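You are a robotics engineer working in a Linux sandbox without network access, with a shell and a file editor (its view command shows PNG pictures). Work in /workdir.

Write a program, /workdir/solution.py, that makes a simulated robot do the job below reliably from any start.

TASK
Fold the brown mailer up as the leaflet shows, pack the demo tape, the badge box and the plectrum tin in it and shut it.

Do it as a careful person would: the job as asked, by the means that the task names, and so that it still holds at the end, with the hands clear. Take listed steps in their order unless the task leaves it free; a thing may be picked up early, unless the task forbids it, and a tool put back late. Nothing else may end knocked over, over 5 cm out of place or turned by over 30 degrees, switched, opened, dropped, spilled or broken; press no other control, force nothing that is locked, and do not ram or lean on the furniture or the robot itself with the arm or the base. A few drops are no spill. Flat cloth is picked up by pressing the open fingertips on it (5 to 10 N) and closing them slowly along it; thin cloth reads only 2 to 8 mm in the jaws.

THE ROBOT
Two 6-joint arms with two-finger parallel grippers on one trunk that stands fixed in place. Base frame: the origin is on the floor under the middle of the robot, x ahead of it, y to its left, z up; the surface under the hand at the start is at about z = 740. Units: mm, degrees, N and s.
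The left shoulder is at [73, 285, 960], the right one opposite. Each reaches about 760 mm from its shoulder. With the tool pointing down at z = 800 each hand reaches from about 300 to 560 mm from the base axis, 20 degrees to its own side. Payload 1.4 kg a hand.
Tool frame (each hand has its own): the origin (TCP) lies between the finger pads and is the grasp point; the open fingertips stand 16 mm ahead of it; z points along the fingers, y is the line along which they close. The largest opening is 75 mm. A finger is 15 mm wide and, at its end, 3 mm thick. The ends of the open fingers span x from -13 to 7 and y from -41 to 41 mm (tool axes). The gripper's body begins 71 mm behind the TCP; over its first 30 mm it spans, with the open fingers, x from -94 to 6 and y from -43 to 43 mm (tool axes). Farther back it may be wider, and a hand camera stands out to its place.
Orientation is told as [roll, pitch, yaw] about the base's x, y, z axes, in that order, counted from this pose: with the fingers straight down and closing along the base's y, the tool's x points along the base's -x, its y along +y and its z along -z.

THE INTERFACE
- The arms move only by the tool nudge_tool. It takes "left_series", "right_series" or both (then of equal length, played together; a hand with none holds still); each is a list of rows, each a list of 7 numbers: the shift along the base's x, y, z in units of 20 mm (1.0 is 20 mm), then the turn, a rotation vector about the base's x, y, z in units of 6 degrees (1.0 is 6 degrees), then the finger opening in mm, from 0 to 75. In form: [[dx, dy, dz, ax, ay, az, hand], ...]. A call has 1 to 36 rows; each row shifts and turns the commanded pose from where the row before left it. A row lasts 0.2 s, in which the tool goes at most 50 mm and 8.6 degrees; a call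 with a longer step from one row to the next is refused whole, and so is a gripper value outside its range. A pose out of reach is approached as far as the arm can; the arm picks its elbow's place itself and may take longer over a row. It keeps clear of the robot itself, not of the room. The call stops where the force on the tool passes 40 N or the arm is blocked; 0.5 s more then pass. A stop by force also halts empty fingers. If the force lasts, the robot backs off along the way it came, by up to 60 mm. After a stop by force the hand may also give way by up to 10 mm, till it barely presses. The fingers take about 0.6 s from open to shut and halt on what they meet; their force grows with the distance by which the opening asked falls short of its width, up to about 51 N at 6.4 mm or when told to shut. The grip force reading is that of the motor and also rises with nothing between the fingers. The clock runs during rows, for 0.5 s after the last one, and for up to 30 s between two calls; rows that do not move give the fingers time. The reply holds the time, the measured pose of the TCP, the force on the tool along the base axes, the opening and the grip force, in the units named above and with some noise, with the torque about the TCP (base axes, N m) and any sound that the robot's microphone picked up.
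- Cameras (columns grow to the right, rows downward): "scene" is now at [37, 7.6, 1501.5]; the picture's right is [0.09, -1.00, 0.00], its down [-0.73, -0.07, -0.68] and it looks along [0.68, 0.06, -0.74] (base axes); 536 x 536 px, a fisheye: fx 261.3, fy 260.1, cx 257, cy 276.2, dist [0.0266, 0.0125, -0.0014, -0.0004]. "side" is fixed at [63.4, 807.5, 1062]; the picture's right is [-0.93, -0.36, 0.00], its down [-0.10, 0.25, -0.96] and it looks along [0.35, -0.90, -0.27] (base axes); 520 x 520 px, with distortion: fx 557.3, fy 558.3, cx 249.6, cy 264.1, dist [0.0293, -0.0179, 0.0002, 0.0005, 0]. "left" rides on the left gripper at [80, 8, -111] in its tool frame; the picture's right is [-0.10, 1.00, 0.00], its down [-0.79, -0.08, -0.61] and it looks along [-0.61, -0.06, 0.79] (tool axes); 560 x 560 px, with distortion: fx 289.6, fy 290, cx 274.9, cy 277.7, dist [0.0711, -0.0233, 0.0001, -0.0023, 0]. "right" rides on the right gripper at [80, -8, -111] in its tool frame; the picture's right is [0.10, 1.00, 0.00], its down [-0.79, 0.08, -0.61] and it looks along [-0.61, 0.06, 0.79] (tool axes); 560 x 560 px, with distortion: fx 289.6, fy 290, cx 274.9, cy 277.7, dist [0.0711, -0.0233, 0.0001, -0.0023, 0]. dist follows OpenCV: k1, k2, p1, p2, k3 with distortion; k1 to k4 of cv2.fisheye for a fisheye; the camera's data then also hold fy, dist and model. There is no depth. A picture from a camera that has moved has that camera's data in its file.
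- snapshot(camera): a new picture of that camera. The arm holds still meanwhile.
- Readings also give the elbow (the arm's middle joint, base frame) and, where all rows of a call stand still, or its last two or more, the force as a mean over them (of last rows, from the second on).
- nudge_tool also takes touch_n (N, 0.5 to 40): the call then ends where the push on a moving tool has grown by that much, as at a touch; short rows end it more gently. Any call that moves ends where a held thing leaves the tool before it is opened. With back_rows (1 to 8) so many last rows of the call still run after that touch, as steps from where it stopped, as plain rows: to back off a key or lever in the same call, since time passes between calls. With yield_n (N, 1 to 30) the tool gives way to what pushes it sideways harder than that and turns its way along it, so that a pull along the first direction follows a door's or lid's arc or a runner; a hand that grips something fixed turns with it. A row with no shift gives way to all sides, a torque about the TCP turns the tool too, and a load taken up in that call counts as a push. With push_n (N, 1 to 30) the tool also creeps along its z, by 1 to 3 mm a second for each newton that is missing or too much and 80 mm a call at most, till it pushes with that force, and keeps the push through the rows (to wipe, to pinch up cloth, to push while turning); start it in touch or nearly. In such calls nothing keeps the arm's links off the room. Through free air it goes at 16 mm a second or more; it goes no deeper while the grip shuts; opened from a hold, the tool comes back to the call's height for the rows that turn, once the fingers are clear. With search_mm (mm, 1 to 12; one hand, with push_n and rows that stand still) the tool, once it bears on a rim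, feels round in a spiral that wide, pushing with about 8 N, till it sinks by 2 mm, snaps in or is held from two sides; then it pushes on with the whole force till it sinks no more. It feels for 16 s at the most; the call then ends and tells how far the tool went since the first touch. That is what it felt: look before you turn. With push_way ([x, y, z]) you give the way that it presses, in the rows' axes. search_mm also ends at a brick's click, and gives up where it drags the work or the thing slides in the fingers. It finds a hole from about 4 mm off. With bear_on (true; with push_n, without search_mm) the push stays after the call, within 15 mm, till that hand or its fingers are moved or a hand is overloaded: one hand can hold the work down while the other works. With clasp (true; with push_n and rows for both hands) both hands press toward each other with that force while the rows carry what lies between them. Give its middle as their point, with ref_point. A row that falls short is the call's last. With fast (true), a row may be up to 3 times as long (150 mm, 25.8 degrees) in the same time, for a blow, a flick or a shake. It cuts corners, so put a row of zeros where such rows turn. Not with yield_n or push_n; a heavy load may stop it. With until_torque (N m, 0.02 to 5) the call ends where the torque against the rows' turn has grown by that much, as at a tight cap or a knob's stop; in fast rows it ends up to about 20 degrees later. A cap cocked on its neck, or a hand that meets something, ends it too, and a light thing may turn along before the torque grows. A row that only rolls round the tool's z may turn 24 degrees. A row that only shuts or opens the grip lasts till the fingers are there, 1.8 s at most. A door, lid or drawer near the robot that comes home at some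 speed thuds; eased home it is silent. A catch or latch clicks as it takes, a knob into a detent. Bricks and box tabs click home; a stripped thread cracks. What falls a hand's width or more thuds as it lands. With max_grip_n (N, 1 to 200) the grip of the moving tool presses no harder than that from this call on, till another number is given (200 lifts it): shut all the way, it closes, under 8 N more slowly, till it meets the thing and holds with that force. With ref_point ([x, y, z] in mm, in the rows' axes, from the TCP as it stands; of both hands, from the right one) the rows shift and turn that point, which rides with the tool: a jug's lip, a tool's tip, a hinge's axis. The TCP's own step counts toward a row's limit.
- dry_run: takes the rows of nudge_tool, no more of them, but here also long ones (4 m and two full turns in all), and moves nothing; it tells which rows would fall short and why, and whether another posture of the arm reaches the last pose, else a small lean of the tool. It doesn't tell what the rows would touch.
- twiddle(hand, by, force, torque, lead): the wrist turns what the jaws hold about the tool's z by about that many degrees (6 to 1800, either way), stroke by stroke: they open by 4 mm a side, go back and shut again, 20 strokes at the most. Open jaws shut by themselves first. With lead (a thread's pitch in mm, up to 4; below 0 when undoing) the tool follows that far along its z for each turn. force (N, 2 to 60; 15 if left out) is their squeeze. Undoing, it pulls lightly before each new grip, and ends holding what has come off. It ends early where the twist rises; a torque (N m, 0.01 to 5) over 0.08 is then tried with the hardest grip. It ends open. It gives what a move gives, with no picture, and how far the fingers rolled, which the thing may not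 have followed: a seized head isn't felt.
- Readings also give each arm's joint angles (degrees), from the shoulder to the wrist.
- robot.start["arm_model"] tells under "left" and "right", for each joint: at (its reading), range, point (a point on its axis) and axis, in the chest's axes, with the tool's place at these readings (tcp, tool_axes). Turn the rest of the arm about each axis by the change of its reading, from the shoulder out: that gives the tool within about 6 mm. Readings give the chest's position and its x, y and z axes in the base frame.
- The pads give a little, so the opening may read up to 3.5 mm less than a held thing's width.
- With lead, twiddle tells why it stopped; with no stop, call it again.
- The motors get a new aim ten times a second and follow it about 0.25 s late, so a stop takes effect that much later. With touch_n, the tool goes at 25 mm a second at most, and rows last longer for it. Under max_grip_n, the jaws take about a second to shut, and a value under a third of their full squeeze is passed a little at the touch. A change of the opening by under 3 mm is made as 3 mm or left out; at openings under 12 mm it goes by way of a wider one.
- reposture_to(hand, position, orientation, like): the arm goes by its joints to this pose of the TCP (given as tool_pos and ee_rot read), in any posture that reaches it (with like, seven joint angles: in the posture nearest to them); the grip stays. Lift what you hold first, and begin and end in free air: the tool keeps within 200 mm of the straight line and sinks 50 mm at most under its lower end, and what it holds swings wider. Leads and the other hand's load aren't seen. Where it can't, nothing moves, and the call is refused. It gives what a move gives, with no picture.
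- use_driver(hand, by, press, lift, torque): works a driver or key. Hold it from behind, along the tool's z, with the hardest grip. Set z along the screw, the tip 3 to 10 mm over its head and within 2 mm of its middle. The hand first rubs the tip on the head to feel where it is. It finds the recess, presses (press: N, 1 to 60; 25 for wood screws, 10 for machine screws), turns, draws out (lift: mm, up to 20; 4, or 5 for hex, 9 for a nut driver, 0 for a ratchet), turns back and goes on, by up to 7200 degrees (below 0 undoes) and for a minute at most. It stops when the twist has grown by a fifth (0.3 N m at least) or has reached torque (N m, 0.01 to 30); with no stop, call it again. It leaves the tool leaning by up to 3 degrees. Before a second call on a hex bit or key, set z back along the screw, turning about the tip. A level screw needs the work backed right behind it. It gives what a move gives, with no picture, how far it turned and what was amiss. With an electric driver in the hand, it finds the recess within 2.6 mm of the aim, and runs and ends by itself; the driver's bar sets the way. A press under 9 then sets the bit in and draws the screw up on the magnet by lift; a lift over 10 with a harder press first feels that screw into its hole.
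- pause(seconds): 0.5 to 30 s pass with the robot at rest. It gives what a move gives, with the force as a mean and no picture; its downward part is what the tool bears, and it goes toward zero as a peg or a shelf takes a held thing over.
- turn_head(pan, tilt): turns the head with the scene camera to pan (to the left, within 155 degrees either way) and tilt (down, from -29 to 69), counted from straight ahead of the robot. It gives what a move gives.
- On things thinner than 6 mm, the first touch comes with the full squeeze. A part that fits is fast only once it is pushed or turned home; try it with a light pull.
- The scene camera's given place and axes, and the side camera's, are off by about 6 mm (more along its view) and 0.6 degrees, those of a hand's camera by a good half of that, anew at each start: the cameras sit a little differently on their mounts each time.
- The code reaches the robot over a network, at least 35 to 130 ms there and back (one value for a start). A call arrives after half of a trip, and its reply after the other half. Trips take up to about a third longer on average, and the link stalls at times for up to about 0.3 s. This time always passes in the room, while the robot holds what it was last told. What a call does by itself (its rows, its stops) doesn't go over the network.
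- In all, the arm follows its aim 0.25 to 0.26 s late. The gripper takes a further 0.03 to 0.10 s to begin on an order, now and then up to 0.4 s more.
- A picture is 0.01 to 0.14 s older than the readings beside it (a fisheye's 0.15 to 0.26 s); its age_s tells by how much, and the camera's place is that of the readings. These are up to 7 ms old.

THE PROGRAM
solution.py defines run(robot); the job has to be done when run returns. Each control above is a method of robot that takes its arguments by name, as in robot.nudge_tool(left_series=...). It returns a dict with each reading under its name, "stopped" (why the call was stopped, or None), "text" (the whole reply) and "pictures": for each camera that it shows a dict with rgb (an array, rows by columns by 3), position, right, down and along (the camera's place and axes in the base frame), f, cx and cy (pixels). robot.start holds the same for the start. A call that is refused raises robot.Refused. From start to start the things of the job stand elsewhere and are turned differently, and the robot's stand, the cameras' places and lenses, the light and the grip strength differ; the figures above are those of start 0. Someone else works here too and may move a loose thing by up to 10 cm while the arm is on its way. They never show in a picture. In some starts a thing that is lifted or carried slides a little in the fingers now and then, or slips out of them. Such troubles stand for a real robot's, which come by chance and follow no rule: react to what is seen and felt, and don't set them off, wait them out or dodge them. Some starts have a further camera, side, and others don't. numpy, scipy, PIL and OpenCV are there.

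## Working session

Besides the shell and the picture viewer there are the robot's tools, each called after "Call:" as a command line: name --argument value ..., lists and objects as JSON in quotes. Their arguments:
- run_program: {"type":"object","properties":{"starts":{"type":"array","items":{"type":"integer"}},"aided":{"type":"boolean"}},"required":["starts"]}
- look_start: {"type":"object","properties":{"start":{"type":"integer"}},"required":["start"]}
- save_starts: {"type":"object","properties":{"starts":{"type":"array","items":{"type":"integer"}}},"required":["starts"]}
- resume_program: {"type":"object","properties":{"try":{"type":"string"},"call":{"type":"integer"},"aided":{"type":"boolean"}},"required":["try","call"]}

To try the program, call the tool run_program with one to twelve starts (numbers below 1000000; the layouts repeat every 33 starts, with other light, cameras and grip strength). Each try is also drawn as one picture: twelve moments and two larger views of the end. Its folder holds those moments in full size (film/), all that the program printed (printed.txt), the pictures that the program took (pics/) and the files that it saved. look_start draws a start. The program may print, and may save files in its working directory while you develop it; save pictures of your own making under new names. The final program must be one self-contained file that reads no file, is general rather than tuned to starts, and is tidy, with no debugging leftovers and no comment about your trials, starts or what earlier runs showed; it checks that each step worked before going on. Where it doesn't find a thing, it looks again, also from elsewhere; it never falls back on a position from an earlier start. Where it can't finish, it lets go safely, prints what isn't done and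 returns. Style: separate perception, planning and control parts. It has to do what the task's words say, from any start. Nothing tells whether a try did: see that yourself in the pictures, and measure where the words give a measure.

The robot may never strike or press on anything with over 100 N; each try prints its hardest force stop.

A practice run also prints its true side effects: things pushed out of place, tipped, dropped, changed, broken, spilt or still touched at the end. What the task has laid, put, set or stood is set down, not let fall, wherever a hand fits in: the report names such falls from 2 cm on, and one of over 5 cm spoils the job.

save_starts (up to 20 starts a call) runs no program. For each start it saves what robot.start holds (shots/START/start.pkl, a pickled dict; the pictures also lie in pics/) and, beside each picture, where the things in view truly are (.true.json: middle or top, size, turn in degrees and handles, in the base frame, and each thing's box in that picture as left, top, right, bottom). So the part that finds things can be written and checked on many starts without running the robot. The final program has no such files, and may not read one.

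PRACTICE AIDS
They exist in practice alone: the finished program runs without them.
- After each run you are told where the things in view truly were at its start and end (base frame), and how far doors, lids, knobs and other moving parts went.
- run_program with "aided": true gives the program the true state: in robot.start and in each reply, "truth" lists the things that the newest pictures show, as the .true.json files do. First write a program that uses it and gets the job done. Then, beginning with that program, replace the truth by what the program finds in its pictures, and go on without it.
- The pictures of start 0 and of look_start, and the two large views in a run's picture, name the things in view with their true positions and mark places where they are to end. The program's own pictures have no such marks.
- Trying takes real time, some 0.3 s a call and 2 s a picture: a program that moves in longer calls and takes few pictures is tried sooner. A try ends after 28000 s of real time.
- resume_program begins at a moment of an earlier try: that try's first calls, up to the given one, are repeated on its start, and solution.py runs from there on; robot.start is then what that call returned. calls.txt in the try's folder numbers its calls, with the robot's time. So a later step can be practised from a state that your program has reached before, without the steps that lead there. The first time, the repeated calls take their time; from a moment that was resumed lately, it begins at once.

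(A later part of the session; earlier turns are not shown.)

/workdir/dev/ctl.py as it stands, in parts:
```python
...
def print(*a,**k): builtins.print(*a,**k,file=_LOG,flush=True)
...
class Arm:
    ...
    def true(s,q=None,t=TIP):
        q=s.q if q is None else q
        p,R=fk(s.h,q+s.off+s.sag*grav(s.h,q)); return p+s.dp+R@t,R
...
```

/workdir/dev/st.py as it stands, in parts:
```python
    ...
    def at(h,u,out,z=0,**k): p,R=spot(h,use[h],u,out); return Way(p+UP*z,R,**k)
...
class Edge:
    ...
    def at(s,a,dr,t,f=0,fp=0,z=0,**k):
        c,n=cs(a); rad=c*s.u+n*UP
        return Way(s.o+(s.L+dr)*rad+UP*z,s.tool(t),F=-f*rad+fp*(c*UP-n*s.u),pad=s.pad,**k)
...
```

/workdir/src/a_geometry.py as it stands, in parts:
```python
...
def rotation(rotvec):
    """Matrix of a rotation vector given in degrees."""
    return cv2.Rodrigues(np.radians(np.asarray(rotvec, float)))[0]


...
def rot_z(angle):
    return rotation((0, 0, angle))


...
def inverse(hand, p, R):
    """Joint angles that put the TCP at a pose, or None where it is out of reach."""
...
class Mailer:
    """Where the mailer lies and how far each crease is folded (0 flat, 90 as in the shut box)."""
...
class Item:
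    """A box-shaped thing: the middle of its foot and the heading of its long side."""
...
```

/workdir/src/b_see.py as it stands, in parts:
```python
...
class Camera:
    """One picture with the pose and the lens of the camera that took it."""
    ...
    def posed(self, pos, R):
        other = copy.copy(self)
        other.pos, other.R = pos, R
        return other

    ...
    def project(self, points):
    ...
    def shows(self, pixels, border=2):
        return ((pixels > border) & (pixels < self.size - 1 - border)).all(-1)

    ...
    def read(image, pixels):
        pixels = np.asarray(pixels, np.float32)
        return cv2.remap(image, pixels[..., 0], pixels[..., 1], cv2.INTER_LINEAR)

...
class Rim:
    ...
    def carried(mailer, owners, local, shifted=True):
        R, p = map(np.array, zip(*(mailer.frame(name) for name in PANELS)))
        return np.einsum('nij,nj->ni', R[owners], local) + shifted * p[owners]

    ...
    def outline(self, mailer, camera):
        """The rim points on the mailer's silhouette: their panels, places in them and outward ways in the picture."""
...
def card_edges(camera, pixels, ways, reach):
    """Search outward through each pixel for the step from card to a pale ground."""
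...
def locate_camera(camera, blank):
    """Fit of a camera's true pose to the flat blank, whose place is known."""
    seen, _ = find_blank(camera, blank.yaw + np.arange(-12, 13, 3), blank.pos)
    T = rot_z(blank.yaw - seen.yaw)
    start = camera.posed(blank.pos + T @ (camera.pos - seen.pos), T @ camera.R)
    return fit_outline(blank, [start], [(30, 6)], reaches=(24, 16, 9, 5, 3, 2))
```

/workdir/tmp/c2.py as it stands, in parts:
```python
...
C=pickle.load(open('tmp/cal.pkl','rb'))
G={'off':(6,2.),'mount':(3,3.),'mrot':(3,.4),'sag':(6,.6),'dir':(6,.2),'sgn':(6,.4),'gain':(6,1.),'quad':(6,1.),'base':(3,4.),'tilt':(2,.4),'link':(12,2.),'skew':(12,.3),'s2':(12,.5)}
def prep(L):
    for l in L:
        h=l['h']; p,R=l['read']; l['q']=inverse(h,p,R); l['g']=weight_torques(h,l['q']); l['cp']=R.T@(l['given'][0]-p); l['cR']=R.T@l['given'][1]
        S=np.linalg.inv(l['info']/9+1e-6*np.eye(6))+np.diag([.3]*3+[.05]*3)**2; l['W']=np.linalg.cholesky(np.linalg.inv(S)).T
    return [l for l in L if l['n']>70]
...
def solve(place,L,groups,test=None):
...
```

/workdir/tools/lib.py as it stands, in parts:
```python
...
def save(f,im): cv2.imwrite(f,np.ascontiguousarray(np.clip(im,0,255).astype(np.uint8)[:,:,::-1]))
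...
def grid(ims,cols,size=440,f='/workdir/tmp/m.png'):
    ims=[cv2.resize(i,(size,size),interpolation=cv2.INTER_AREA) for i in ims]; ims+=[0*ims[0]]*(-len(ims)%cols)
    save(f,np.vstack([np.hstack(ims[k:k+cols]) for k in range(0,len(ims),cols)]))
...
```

```bash
cd /workdir; cat > tmp/c4.py <<'E'
__name__='x'; exec(open('/workdir/tmp/c2.py').read())
M=[]
for k,(pl,L) in C.items():
    D=pickle.load(open(k,'rb'))['rec']; prep(L)
    for l,e in zip(L,D): M.append((l['q']-inverse(l['h'],*l['cmd']),l['dir'],l['g'],l['goal']-e['q0'],l['q']-l['goal']))
e,d,g,mv,eg=map(np.array,zip(*M))
for j in range(6):
    k=abs(d[:,j])>.99; X=np.c_[-d[:,j],-d[:,j]*abs(g[:,j]),np.ones(len(d)),g[:,j]][k]; a=np.linalg.lstsq(X,e[k,j],rcond=None)[0]; r=e[k,j]-X@a
    print(j,a.round(3),'g',g[:,j].mean().round(2),g[:,j].std().round(2),'sd',r.std().round(2),'mad',np.median(abs(r)).round(2),'by move',[(lo,r[(abs(mv[k,j])>lo)&(abs(mv[k,j])<hi)].std().round(2),(-e[k,j]*d[k,j])[(abs(mv[k,j])>lo)&(abs(mv[k,j])<hi)].mean().round(2)) for lo,hi in ((0,2),(2,6),(6,15),(15,200))])
E
python3 tmp/c4.py 2>&1 | sed 's/np.float64//g'
```

```text
0 [0.23 0.   0.01 0.  ] g 0.0 0.0 sd 0.16 mad 0.1 by move [(0, (0.1), (0.23)), (2, (0.15), (0.28)), (6, (0.17), (0.24)), (15, (0.17), (0.2))]
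1 [ 0.41  0.04  0.04 -0.  ] g 8.99 1.67 sd 0.26 mad 0.16 by move [(0, (0.32), (0.67)), (2, (0.23), (0.67)), (6, (0.26), (0.77)), (15, (0.25), (0.8))]
2 [ 0.43  0.03  0.31 -0.05] g 4.78 0.35 sd 0.41 mad 0.21 by move [(0, (0.46), (0.29)), (2, (0.33), (0.52)), (6, (0.41), (0.56)), (15, (0.41), (0.59))]
3 [ 0.29  0.21 -0.03  0.14] g 0.13 0.32 sd 0.31 mad 0.2 by move [(0, (0.37), (0.18)), (2, (0.26), (0.28)), (6, (0.34), (0.4)), (15, (0.3), (0.44))]
4 [ 0.38  0.44 -0.    0.25] g -0.02 0.21 sd 0.16 mad 0.11 by move [(0, (0.18), (0.35)), (2, (0.15), (0.39)), (6, (0.16), (0.47)), (15, (0.15), (0.55))]
5 [ 0.35  0.   -0.    0.  ] g -0.0 0.0 sd 0.19 mad 0.12 by move [(0, (0.18), (0.25)), (2, (0.24), (0.34)), (6, (0.17), (0.35)), (15, (0.18), (0.38))]
```

```bash
cd /workdir; cat > tmp/c5.py <<'E'
__name__='x'; exec(open('/workdir/tmp/c2.py').read())
gs=['off','mount','mrot','sag','dir','base','tilt']; G['base']=(3,8.); G['tilt']=(2,1.)
ims=[]
for k,(pl,L) in C.items():
    x,idx,r,tip,rot=solve(pl,prep(L),gs); D=pickle.load(open(k,'rb'))['rec']
    for h in SIDE:
        E=[(l,e) for l,e in zip(L,D) if l['h']==h and e['r'][h+'_width']>70]
        med=np.median([e['pic']['rgb'] for l,e in E],0).astype(np.uint8); l,e=E[0]; w=np.mean([e['r'][h+'_width'] for l,e in E])
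        c=Camera({**e['pic'],'rgb':med}).posed(l['cp']+x[idx[h,'mount']],rotation(x[idx[h,'mrot']])@l['cR'])
        # ortho view of the inner face of each finger: tool x against tool z
        row=[]
        for sg in (1,-1):
            X,Z=np.meshgrid(np.arange(-30,20,.25),np.arange(25,-15,-.25)); P=np.stack([X,0*X+sg*w/2,Z],-1)
            im=np.ascontiguousarray(np.clip(Camera.read(c.rgb,c.project(P))*1.4,0,255).astype(np.uint8))
            for xx,zz in ((6,16),(6,0),(-6,16)): cv2.circle(im,(int((xx+30)*4),int((25-zz)*4)),2,(0,255,0),-1)
            row.append(im)
        ims.append(np.vstack(row))
save('tmp/m.png',np.vstack([np.hstack(ims[:6]),np.hstack(ims[6:])]))
E
python3 tmp/c5.py
```

```text
(no output)
```

View /workdir/tmp/m.png

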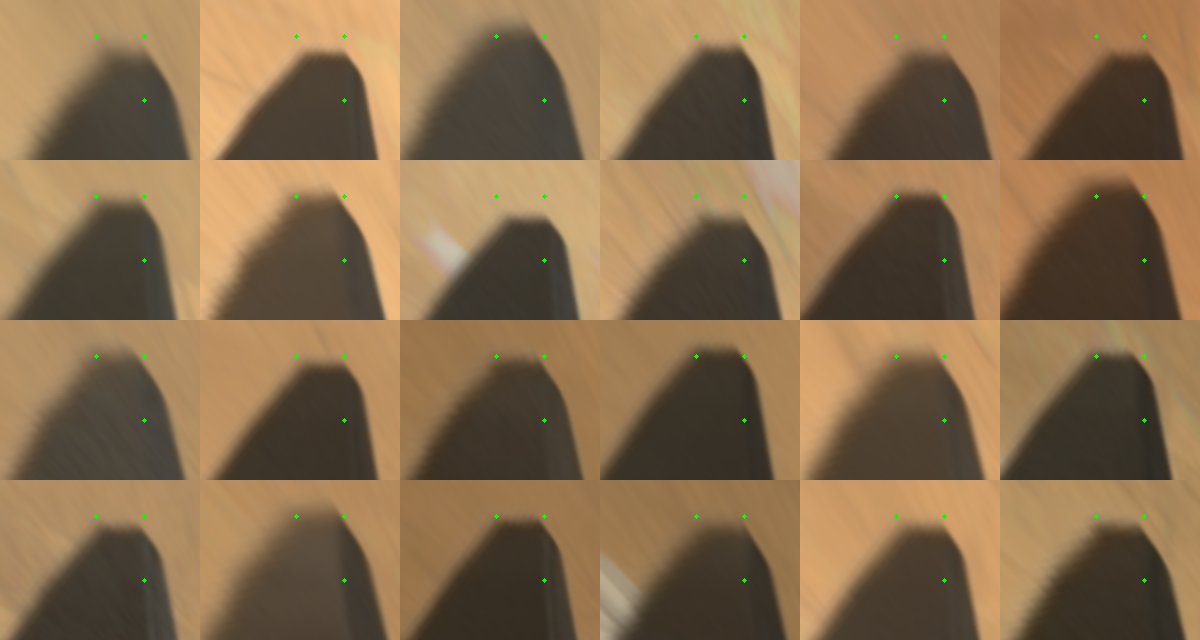

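```bash
cd /workdir; cat > tmp/i1.py <<'E'
exec(open('/workdir/tools/lib.py').read())
ims=[]
for f in sorted(glob.glob('runs/069*/rec.pkl')):
    D=pickle.load(open(f,'rb')); c=Camera(D['first']['scene']); p=c.project(vec(*D['T'][TAPE]['centre'])).astype(int)
    ims.append(cv2.resize(D['first']['scene']['rgb'][p[1]-30:p[1]+30,p[0]-30:p[0]+30],(300,300),interpolation=cv2.INTER_CUBIC))
for f in sorted(glob.glob('runs/069*/rec.pkl')):
    D=pickle.load(open(f,'rb')); P=vec(*D['T'][TAPE]['centre']); best=[]
    for pic in [D['first']['left']]+[e['pic'] for e in D['rec']]:
        c=Camera(pic); p=c.project(P)
        if 60<p[0]<500 and 50<p[1]<300: best.append((np.linalg.norm(c.pos-P),p.astype(int),pic))
    if best:
        _,p,pic=min(best,key=lambda b:b[0]); im=np.pad(pic['rgb'],((90,90),(90,90),(0,0))); ims.append(im[p[1]:p[1]+180,p[0]:p[0]+180])
grid(ims,6,250)
E
python3 tmp/i1.py; python3 - <<'E'
exec(open('/workdir/tools/lib.py').read())
for s in range(33):
    T={}
    for c in ['scene','left','right','side']:
        try:
            for t in json.load(open(f'/workdir/shots/{s}/pics/000_{c}.true.json'))['things']: T[t['name']]=t
        except FileNotFoundError: pass
    print(s,*['(%4d %4d %4d)'%(*T[n]['centre'][:2],T[n]['yaw']) if n in T else '       --       ' for n in ('brown mailer',TAPE,BADGE,TIN)],{tuple(T[n]['size']) for n in T if 'mailer ' not in n}-{(110,17,70),(58,50,18),(62,42,17),(181,113,3)} or '')
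E
```

```text
0 ( 351 -104 -109) ( 315  322  -53) ( 414 -403 -108) ( 431 -503  -37) 
1 ( 424   29   52) ( 439  297  -47) ( 295 -312  138) ( 546 -347   52) 
2 ( 305 -168 -119) ( 292  231  -52) ( 287 -526   32) ( 479 -536   40) 
3 ( 338  -43  -92) ( 496  245 -115) ( 417 -446  152) ( 428 -288  144) 
4 ( 448  -73  111) ( 440  376  -56) ( 223 -347  157) ( 409 -310  -97) 
5 ( 392 -114 -111) ( 472  291  -86) ( 475 -306  123) ( 487 -443   -3) 
6 ( 420   97 -114) ( 488  415 -113) ( 318 -329 -169) ( 438 -154  125) 
7 ( 419  142 -132) ( 341  376  -97) ( 549 -192   79) ( 415 -286   51) 
8 ( 359   60  -91) ( 398  386 -100) ( 272 -245   69) ( 244 -351   52) 
9 ( 491  159  178) ( 420  445  -78) ( 504 -325    2) ( 303 -123  -79) 
10 ( 260   15  -89) ( 422  324  -79) ( 454 -234  -63) ( 213 -385   77) 
11 ( 341 -173   95) ( 460  161  -81) ( 316 -474  -58) ( 439 -566    1) 
12 ( 475   -1  163) ( 356  215  -83) ( 373 -391 -104) ( 585 -425  106) 
13 ( 408   77    6) ( 469  474  -79) ( 336 -187  -54) ( 514 -131  -92) 
14 ( 441  -41  156) ( 320  246  -92) ( 595 -288  109) ( 410 -418  -73) 
15 ( 402    8 -106) ( 538  387  -91) ( 587 -323 -105) ( 456 -254   50) 
16 ( 477   11 -143) ( 419  324  -64) ( 328 -456  -21) ( 347 -257   55) 
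17 ( 453   12 -163) ( 421  356  -58) ( 322 -183   43) ( 550 -342 -107) 
18 ( 469   50  -23) ( 420  395  -78) ( 347 -252  -80) ( 527 -235   46) 
19 ( 475 -191  -32) ( 486  314 -103) ( 400 -389   74) ( 659 -475   25) 
20 ( 483 -103   92) ( 487  357 -109) ( 274 -334 -122) ( 373 -411 -139) 
21 ( 340    2 -103) ( 452  256  -68) ( 449 -215  -70) ( 525 -346  -16) 
22 ( 387  -36 -126) ( 404  284 -107) ( 303 -313 -133) ( 455 -330   22) 
23 ( 392   71 -122) ( 460  353 -105) ( 294 -349  -82) ( 237 -252 -140) 
24 ( 375  -11  -93) ( 527  198 -108) ( 365 -383   19) ( 608 -230   92) 
25 ( 440   27  -48) ( 471  370  -91) ( 550 -248 -151) ( 439 -346  109) 
26 ( 325   -2  -42) ( 333  431  -89) ( 252 -240   19) ( 536 -248  -59) 
27 ( 381 -120 -113) ( 394  293 -104) ( 386 -530    6) ( 445 -375   95) 
28 ( 275  -23 -101) ( 333  278  -95) ( 290 -343  -31) ( 635 -273  -30) 
29 ( 498   76  -29) ( 306  341  -87) ( 437 -159  112) ( 558 -236  -75) 
30 ( 302   21  -56) ( 454  337  -40) ( 261 -300  160) ( 359 -360   34) 
31 ( 425  -23  -86) ( 535  317  -55) ( 358 -341   90) ( 563 -209   96) 
32 ( 345 -134 -171) ( 282  204  -56) ( 186 -470  175) ( 405 -522 -153) 
```

View /workdir/tmp/m.png

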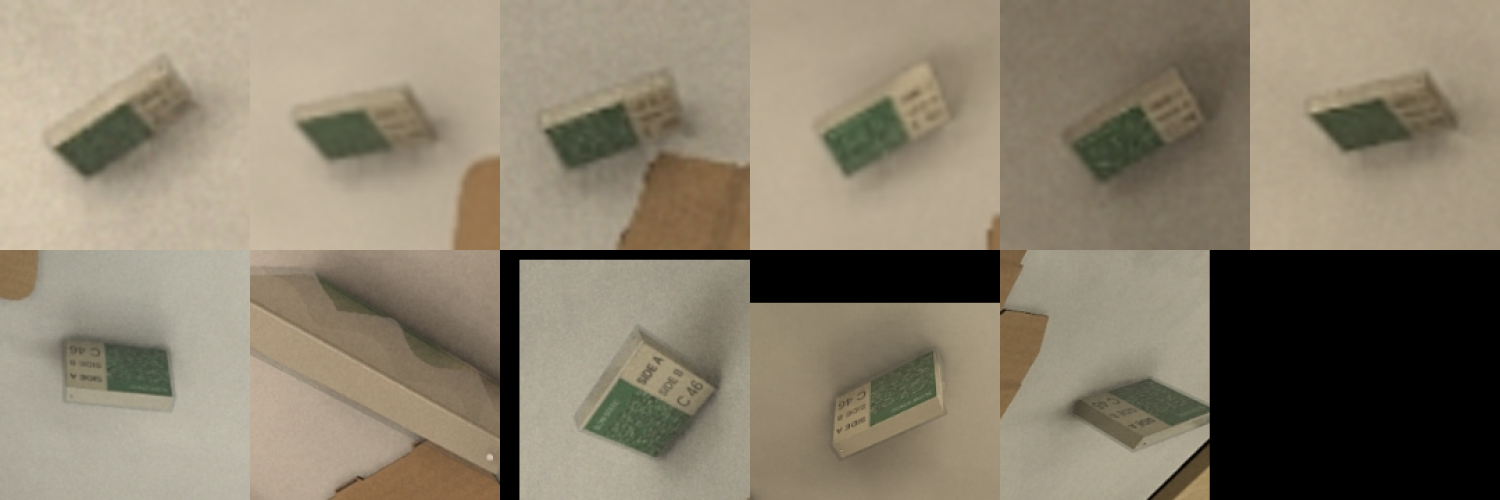

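```bash
cd /workdir; for r in 02[5-9] 03[0-9] 04[0-9] 05[0-6]; do for d in runs/${r}_start31; do [ -f $d/log.txt ] && echo "$(basename $d|cut -c1-3) $(head -1 $d/log.txt | sed 's/.*runs.//;s/_start31.state.pkl//'|cut -c1-10) $(tail -1 $d/log.txt | cut -c1-150)"; done; done 2>/dev/null | tail -22; grep -v '^ *$' runs/051_start31/log.txt | cut -c1-170 | head -36; sed -n 1,12p runs/051_start31/calls.txt; python3 - <<'E'
import pickle
D=pickle.load(open('/workdir/runs/069_start0/rec.pkl','rb')); print(D['r0']['text']); print(D['r0'].keys())
E
```

```text
035 034 56 END [408 -102 -10] front=81 back=117 lid=-69 bear+=1 outer+=0 fear-=-1 wing-=-2 real 28 sim 166
036 1 l(-392,- camL 150 850 every row is in reach
037 030 51 END [412 -97 -23] front=81 back=139 lid=-88 bear+?=1 wing+=1 fear-=-1 bear-=-6 real 56 sim 172
038 037 56 END [343 -2 -90] front?=82 back=58 lid=-45 fear+=87 bear+=-7 top+=0 inner+=1 wing+?=-1 fear-=87 bear-=-7 outer-=1 top-?=0 inner-?=1 wing-=0 real 214 s
039 038 81 END [347 -2 -92] front?=82 back?=77 lid?=-44 fear+=90 bear+=90 inner+=0 wing+=-1 fear-=90 bear-=88 outer-=1 top-=0 inner-=0 wing-=-1 real 185 sim 320
040 039 113 END [340 -5 -89] front=81 back=78 lid?=-44 fear+=90 bear+=93 outer+=1 wing+=-1 fear-=106 bear-=102 outer-=92 top-=65 inner-=13 wing-?=-1 real 32 sim 3
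041 039 113 END [342 -4 -90] front=81 back=78 lid?=-44 fear+=90 bear+=92 outer+=1 wing+=-1 fear-=90 bear-=92 outer-=90 top-=56 inner-=109 wing-?=-1 real 57 sim 34
042 041 128 END [350 3 -91] front?=81 back?=79 lid?=-44 fear+=90 bear+=91 wing+=-1 fear-=90 bear-?=87 outer-=50 top-=36 inner-=71 wing-=-1 real 20 sim 355
043 041 128 END [354 -6 -90] front=81 back=80 lid?=-44 fear+=90 bear+=92 outer+=0 wing+=-1 fear-=90 bear-=90 outer-=90 top-=57 inner-=122 wing-?=-1 real 23 sim 35
044 039 113 END [426 22 -110] front=82 back?=79 lid?=-44 fear+=90 bear+=73 wing+=-1 fear-=86 bear-?=88 top-=0 inner-=0 wing-?=-1 real 61 sim 356
045 039 113 END [384 -2 -89] front?=81 back?=80 lid?=-44 fear+=90 bear+?=91 outer+=1 wing+=-1 fear-=89 bear-=88 outer-=51 top-=32 inner-=74 wing-=-1 real 94 sim 3
046 045 117 122 r(107,22,45) F(-4,0,8) e(-7,-3,-3) r(-0,1,0) w1.9 [438 23 -117 T3] back=91 bear+=62 outer+=3 top-=0  
047 045 117 END [385 -1 -90] front?=82 back?=91 lid?=-44 fear+=90 bear+?=90 outer+=0 wing+=-1 fear-=89 bear-=88 outer-=49 top-=40 inner-=66 wing-=-1 real 76 sim 3
048 027 30 END [384 1 -90] front?=79 back?=91 lid?=-44 fear+=90 bear+?=90 outer+=0 inner+=0 wing+=-1 fear-=89 bear-=88 outer-=51 top-=34 inner-=71 wing-=-1 real 
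049 027 30 END [379 -4 -87] front?=85 back?=90 lid?=-44 fear+=90 bear+?=90 outer+=90 top+=91 inner+=89 wing+=-1 fear-=89 bear-=88 outer-=52 top-=50 inner-=65 win
050 049 115 END [386 0 -90] front?=86 back?=91 lid?=-44 fear+=90 bear+?=90 outer+=1 wing+=-1 fear-=89 bear-=88 outer-=51 top-=56 inner-=38 wing-=-1 real 43 sim 35
051 049 115 END [390 1 -88] front?=87 back?=89 lid?=-44 fear+=90 bear+?=90 outer+=90 top+=87 inner+=92 wing+=-1 fear-=90 bear-=90 outer-=90 top-=81 inner-=98 wing
052 051 148 158 l(-125,69,126) F(-0,2,-0) e(0,-2,-1) r(-0,-0,-0) w61.7 [380 7 -83] lid?=-5 bear-=90  
053 052 156 END [350 10 -66 T2] front=90 back=91 lid=-5 fear+=90 bear+?=90 outer+=90 top+=88 inner+=92 wing+=-1 fear-?=90 bear-=90 outer-?=90 top-=81 inner-?=98 w
054 052 156 END [382 11 -81] front=90 back=91 lid=-6 fear+=90 bear+?=90 outer+=90 top+=88 inner+=93 wing+=-1 fear-?=90 bear-?=90 outer-=90 top-=81 inner-?=98 wing
055 052 156 END [415 4 -88] front=90 back=90 lid=-5 fear+=90 bear+?=90 outer+=90 top+=88 inner+=93 wing+=-1 fear-?=90 bear-?=90 outer-=90 top-=84 inner-?=96 wing-
056 055 169 END [426 0 -90] front=90 back?=90 lid=-7 fear+?=90 bear+?=90 outer+=90 top+=87 inner+=92 wing+=94 fear-?=90 bear-?=90 outer-=90 top-=83 inner-=96 wing
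resumed /workdir/runs/049_start31/state.pkl 115
116 r(86,39,55) F(-1,1,0) e(-2,-2,1) r(-0,0,-0) w40.0 [382 0 -90] front=85 back=75 lid=-44 fear+=90 bear+=91 wing+=-1 fear-=90 bear-=88 top-?=0 wing-?=-1  
117 r(88,37,54) F(-0,0,3) e(-1,-2,-0) r(-0,0,-0) w1.9 [382 1 -89] bear+=90  
118 r(96,23,49) F(0,-0,4) e(-0,-4,1) r(-0,-0,0) w1.9 l(-275,-7,79) F(1,1,-0) e(-1,-2,-1) r(-0,0,-0) w0.0 [382 1 -90 T9] back=90 outer+=9 fear-?=90 bear-?=88 top-=0  
119 l(-217,-6,13) F(-1,2,-0) e(-1,-1,-1) r(-0,0,0) w0.0 [382 1 -90 T9]   
120 r(87,19,47) F(-1,-0,12) e(-2,-4,-1) r(-1,0,-0) w1.9 [384 1 -89 T1] bear+=91 outer+=1 outer-=10 top-=6 inner-=5  
121 l(-84,15,124) F(-0,0,0) e(1,-3,0) r(-0,-0,-0) w56.4 [386 2 -90] front?=85 back=91 lid?=-44 bear+=90 fear-=90 bear-=90 outer-=90 top-=8 inner-=7 wing-=-1  
122 l(-49,17,92) F(-3,-1,1) e(-4,-2,-4) r(-1,0,0) w56.4 [386 2 -90] top-=58 inner-=14  
123 l(-60,20,36) F(-0,-0,4) e(-3,1,2) r(0,1,-0) w33.5 [386 1 -90] front=86 bear+=89 top-=97 inner-=51 wing-?=-1  
124 l(-82,20,28) F(-1,-3,8) e(-2,2,4) r(1,1,0) w24.5 [386 0 -90] front?=86 bear+=90 outer+=0 inner-=65  
125 l(-90,22,31) F(4,2,-3) e(2,1,-3) r(1,0,-1) w8.4 [385 -3 -89] bear+=91 top-=68 inner-=112  
126 l(-90,22,30) F(1,-2,3) e(2,1,2) r(1,-0,-1) w9.0 [385 -3 -89]   
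127 l(-89,22,22) F(1,-2,11) e(2,1,4) r(1,0,-1) w9.3 [385 -3 -89] top-=80 inner-=101  
128 l(-90,20,19) F(1,-4,21) e(2,-1,2) r(0,0,-1) w9.3 [385 -3 -89] inner-=100  ['heard: click, click']
129 l(-83,21,92) F(-0,1,-2) e(-2,-0,-3) r(0,0,0) w29.4 [385 -3 -89] top-=81 inner-=99 wing-=-1  
[385 -3 -89] 
131 l(-365,-82,209) F(1,1,-1) e(-1,-3,0) r(-0,-0,-0) w29.4 r(354,-92,207) F(-1,-1,-1) e(-1,-1,-1) r(-0,-0,0) w35.0 [385 -3 -89] back?=91  
[385 -3 -89] 
133 l(-90,-10,39) F(0,-1,0) e(-3,-5,-3) r(-1,0,-0) w39.7 [385 -3 -89] front=88 back=91 lid=-44 wing+?=-1  
134 l(-90,-10,39) F(0,-0,1) e(-2,-4,-3) r(-0,0,-0) w8.7 [386 -4 -89] back=90  
135 l(-96,-10,39) F(1,1,1) e(-2,-4,-3) r(-0,0,-0) w8.7 r(273,-9,79) F(-0,0,2) e(-2,-3,-1) r(-0,0,-0) w0.0 [386 -3 -89 T9] fear+?=90 bear+?=91  
136 r(217,-7,13) F(1,0,-1) e(-0,-1,-1) r(-0,0,0) w0.0 [386 -3 -89 T9] lid?=-44  
137 l(-89,-13,38) F(-2,-3,11) e(-3,-5,-4) r(-1,1,-0) w8.7 [388 -2 -89] outer+=10 top+=6 inner+=5  
138 r(83,16,124) F(1,1,1) e(-3,-3,0) r(-0,1,0) w55.8 [389 -2 -88] front?=88 back?=90 fear+=90 bear+=91 outer+=90 top+=8 inner+=7 wing+=-1 wing-?=-1  
139 r(48,18,93) F(1,0,1) e(2,-2,-4) r(-1,-1,-0) w55.8 [389 -2 -88] top+=57 inner+=14  
140 r(58,20,36) F(0,-0,3) e(1,0,1) r(0,-0,-0) w33.5 [389 -2 -88] back=90 bear+=90 top+=99 inner+=48 wing+?=-1  
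141 r(81,21,31) F(2,-3,6) e(1,2,7) r(1,-1,-0) w24.5 [389 -1 -88] inner+=61  
142 r(89,21,34) F(-2,1,-3) e(-2,3,-0) r(1,0,-0) w8.4 [390 1 -88] front=87 back?=90 top+=74 inner+=106  
143 r(89,22,32) F(0,-1,5) e(-2,3,4) r(1,0,-0) w9.3 [389 1 -88]   
144 r(89,21,21) F(-1,-1,9) e(-2,2,3) r(1,-0,0) w9.3 [389 1 -88] front?=87 back=89 top+=84 inner+=96  ['heard: click, click']
145 r(88,18,18) F(-1,-1,20) e(-2,-1,1) r(0,-0,0) w9.3 [389 1 -88] top+=87 inner+=94  
146 r(81,19,95) F(1,0,-1) e(1,0,-0) r(0,-0,-0) w29.4 [390 1 -88] back?=89 inner+=92 wing+=-1  
[390 1 -88] 
148 r(358,-105,208) F(-1,-0,-2) e(-0,-3,-0) r(-0,0,-0) w29.4 l(-362,-82,206) F(-0,-2,-0) e(0,-4,-2) r(0,0,0) w34.7 [390 1 -88] bear+?=90 inner-=98 wing-=-1  
[390 1 -88] 
END [390 1 -88] front?=87 back?=89 lid?=-44 fear+=90 bear+?=90 outer+=90 top+=87 inner+=92 wing+=-1 fear-=90 bear-=90 outer-=90 top-=81 inner-=98 wing-=-1 real 97 sim 392
1 2.0 s nudge_tool
2 7.0 s nudge_tool
3 12.2 s nudge_tool
4 18.0 s nudge_tool
5 21.2 s nudge_tool
6 25.0 s nudge_tool
7 26.7 s nudge_tool
8 32.3 s nudge_tool
9 36.9 s nudge_tool
10 41.0 s nudge_tool
11 45.8 s nudge_tool
12 51.0 s nudge_tool
clock: 3.0
left_tool_pos: [322.6, 396.2, 1112.7]
left_ee_rot: [0.2, -29.6, 20.1]
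left_force: [0.2, 0.9, 1.2]
left_ft_torque: [0.03, 0.02, 0.01]
left_width: 75.0
left_grip_force: 0.0
left_joint angles: [-20.0, -9.0, 0.0, 83.8, 75.7, 90.3, 0.2]
left_elbow: [40.0, 293.1, 1220.9]
right_tool_pos: [320.8, -395.8, 1115.6]
right_ee_rot: [-0.6, -30.0, -20.1]
right_force: [0.3, 0.9, -0.4]
right_ft_torque: [-0.02, 0.02, 0.01]
right_width: 75.0
right_grip_force: 0.1
right_joint angles: [-19.7, -9.5, 0.0, 83.4, 76.0, 90.8, 0.3]
right_elbow: [38.0, -292.0, 1219.9]
left joints allow a turn about the tool's z of: [120.0, -120.0]
right joints allow a turn about the tool's z of: [120.0, -120.0]
chest position: [0.2, 0.1, 959.8]
chest axes: [[1.0, 0.0, 0.0], [0.0, 1.0, 0.0], [0.0, 0.0, 1.0]]
head pan, tilt: [5.2, 47.3]
dict_keys(['stopped', 'text', 'clock', 'left_tool_pos', 'left_ee_rot', 'left_force', 'left_ft_torque', 'left_width', 'left_grip_force', 'left_joint angles', 'left_elbow', 'right_tool_pos', 'right_ee_rot', 'right_force', 'right_ft_torque', 'right_width', 'right_grip_force', 'right_joint angles', 'right_elbow', "left joints allow a turn about the tool's z of", "right joints allow a turn about the tool's z of", 'chest position', 'chest axes', 'head pan, tilt', 'truth'])
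```

```bash
cd /workdir; cat > tmp/i2.py <<'E'
exec(open('/workdir/tools/lib.py').read())
C=pickle.load(open('tmp/cal.pkl','rb'))
for f,(pl,L) in C.items():
    D=pickle.load(open(f,'rb')); m=Mailer(*pl); S={}
    cams=[('scene',locate_camera(Camera(D['first']['scene']),m).cameras[0])]+[(l['h'],Camera(e['pic']).posed(*l['seen'])) for l,e in zip(L,D['rec']) if l['n']>70]
    for h,c in cams:
        o,l,w=RIM.outline(m,c); px=c.project(RIM.carried(m,o,l)); fo,g=card_edges(c,px,w,2)
        a,b=(px-4*w)[g][None],(px+4*w)[g][None]; rd=lambda im,p:np.median(c.read(im,p))
        lit=c.bright>.45*np.percentile(c.bright,80)
        S.setdefault(h,[]).append([rd(c.warmth,a),rd(c.warmth,b),np.percentile(c.warmth[lit],20),rd(c.redness,a),rd(c.redness,b),rd(c.bright,a),rd(c.bright,b)])
        for n,pt in ((BADGE,(0.4,0,1)),(TIN,(.4,0,1)),(TAPE,(-.2,-.5,.5))):
            t=D['T'].get(n)
            if not t: continue
            it=Item(n,vec(*t['centre'][:2],740),t['yaw']); p=c.project(it.at(pt))
            if c.shows(p) and (h=='scene' or p[1]<250) and (n!=TAPE or (c.pos-it.foot)@rot_z(it.yaw)[:,1]<-60): S.setdefault(n,[]).append([rd(c.warmth,p[None,None])-S[h][-1][1],rd(c.redness,p[None,None])-S[h][-1][4],rd(c.bright,p[None,None])/S[h][-1][6]])
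    for h,v in S.items(): v=np.array(v); print(f[9:16],h[:5],len(v),np.median(v,0),'sd',v.std(0)[:5])
E
python3 tmp/i2.py
```

```text
start0/ scene 1 [  0.29   0.1    0.1    0.12   0.03 117.02 164.62] sd [0. 0. 0. 0. 0.]
start0/ badge 3 [-0.37 -0.15  0.5 ] sd [0.03 0.02 0.02]
start0/ plect 3 [0.28 0.26 0.58] sd [0.03 0.03 0.05]
start0/ demo  1 [-0.01 -0.06  0.45] sd [0. 0. 0.]
start0/ left 22 [  0.25   0.07   0.06   0.09   0.01 110.5  147.72] sd [0. 0. 0. 0. 0.]
start0/ right 22 [  0.29   0.1    0.1    0.12   0.04 132.84 180.14] sd [0. 0. 0. 0. 0.]
start13 scene 1 [  0.29   0.1    0.1    0.12   0.04 115.42 163.85] sd [0. 0. 0. 0. 0.]
start13 badge 16 [-0.38 -0.16  0.54] sd [0.03 0.02 0.04]
start13 plect 15 [0.4  0.39 0.52] sd [0.02 0.03 0.04]
start13 demo  2 [-0.01 -0.06  0.55] sd [0.   0.02 0.08]
start13 left 22 [  0.24   0.06   0.06   0.09   0.01 109.73 149.93] sd [0. 0. 0. 0. 0.]
start13 right 22 [  0.27   0.08   0.08   0.11   0.03 114.44 155.19] sd [0. 0. 0. 0. 0.]
start21 scene 1 [  0.28   0.1    0.09   0.12   0.03 101.55 143.14] sd [0. 0. 0. 0. 0.]
start21 badge 8 [-0.37 -0.15  0.54] sd [0.03 0.02 0.02]
start21 plect 3 [0.27 0.25 0.66] sd [0.02 0.02 0.05]
start21 demo  2 [-0.01 -0.07  0.5 ] sd [0.01 0.01 0.01]
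start21 left 22 [  0.3    0.12   0.11   0.13   0.05  97.99 130.05] sd [0. 0. 0. 0. 0.]
start21 right 22 [  0.34   0.16   0.16   0.16   0.07  97.54 132.25] sd [0. 0. 0. 0. 0.]
start31 scene 1 [  0.3    0.12   0.11   0.13   0.04 105.29 145.93] sd [0. 0. 0. 0. 0.]
start31 badge 4 [-0.4  -0.17  0.51] sd [0.02 0.01 0.02]
start31 plect 15 [0.38 0.38 0.55] sd [0.02 0.02 0.02]
start31 demo  2 [-0.03 -0.1   0.59] sd [0.02 0.02 0.05]
start31 left 22 [  0.26   0.08   0.07   0.1    0.02  98.83 127.44] sd [0. 0. 0. 0. 0.]
start31 right 22 [  0.3    0.12   0.11   0.12   0.04  99.85 126.51] sd [0. 0. 0. 0. 0.]
start4/ scene 1 [ 0.31  0.14  0.12  0.13  0.05 66.69 97.2 ] sd [0. 0. 0. 0. 0.]
start4/ badge 3 [-0.37 -0.15  0.29] sd [0.02 0.02 0.04]
start4/ plect 5 [0.28 0.26 0.58] sd [0.05 0.05 0.07]
start4/ demo  1 [-0.05 -0.11  0.62] sd [0. 0. 0.]
start4/ left 21 [  0.31   0.14   0.13   0.13   0.05  78.75 106.61] sd [0. 0. 0. 0. 0.]
start4/ right 22 [  0.3    0.12   0.12   0.12   0.04  80.62 104.84] sd [0. 0. 0. 0. 0.]
start9/ scene 1 [  0.31   0.12   0.12   0.13   0.04  98.29 139.86] sd [0. 0. 0. 0. 0.]
start9/ badge 1 [-0.21 -0.08  0.57] sd [0. 0. 0.]
start9/ plect 4 [0.32 0.31 0.57] sd [0.07 0.06 0.1 ]
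start9/ demo  3 [-0.01 -0.07  0.54] sd [0.01 0.02 0.05]
start9/ left 22 [  0.3    0.12   0.12   0.13   0.05 117.52 158.48] sd [0. 0. 0. 0. 0.]
start9/ right 22 [  0.28   0.09   0.09   0.1    0.02  97.79 132.07] sd [0. 0. 0. 0. 0.]
```

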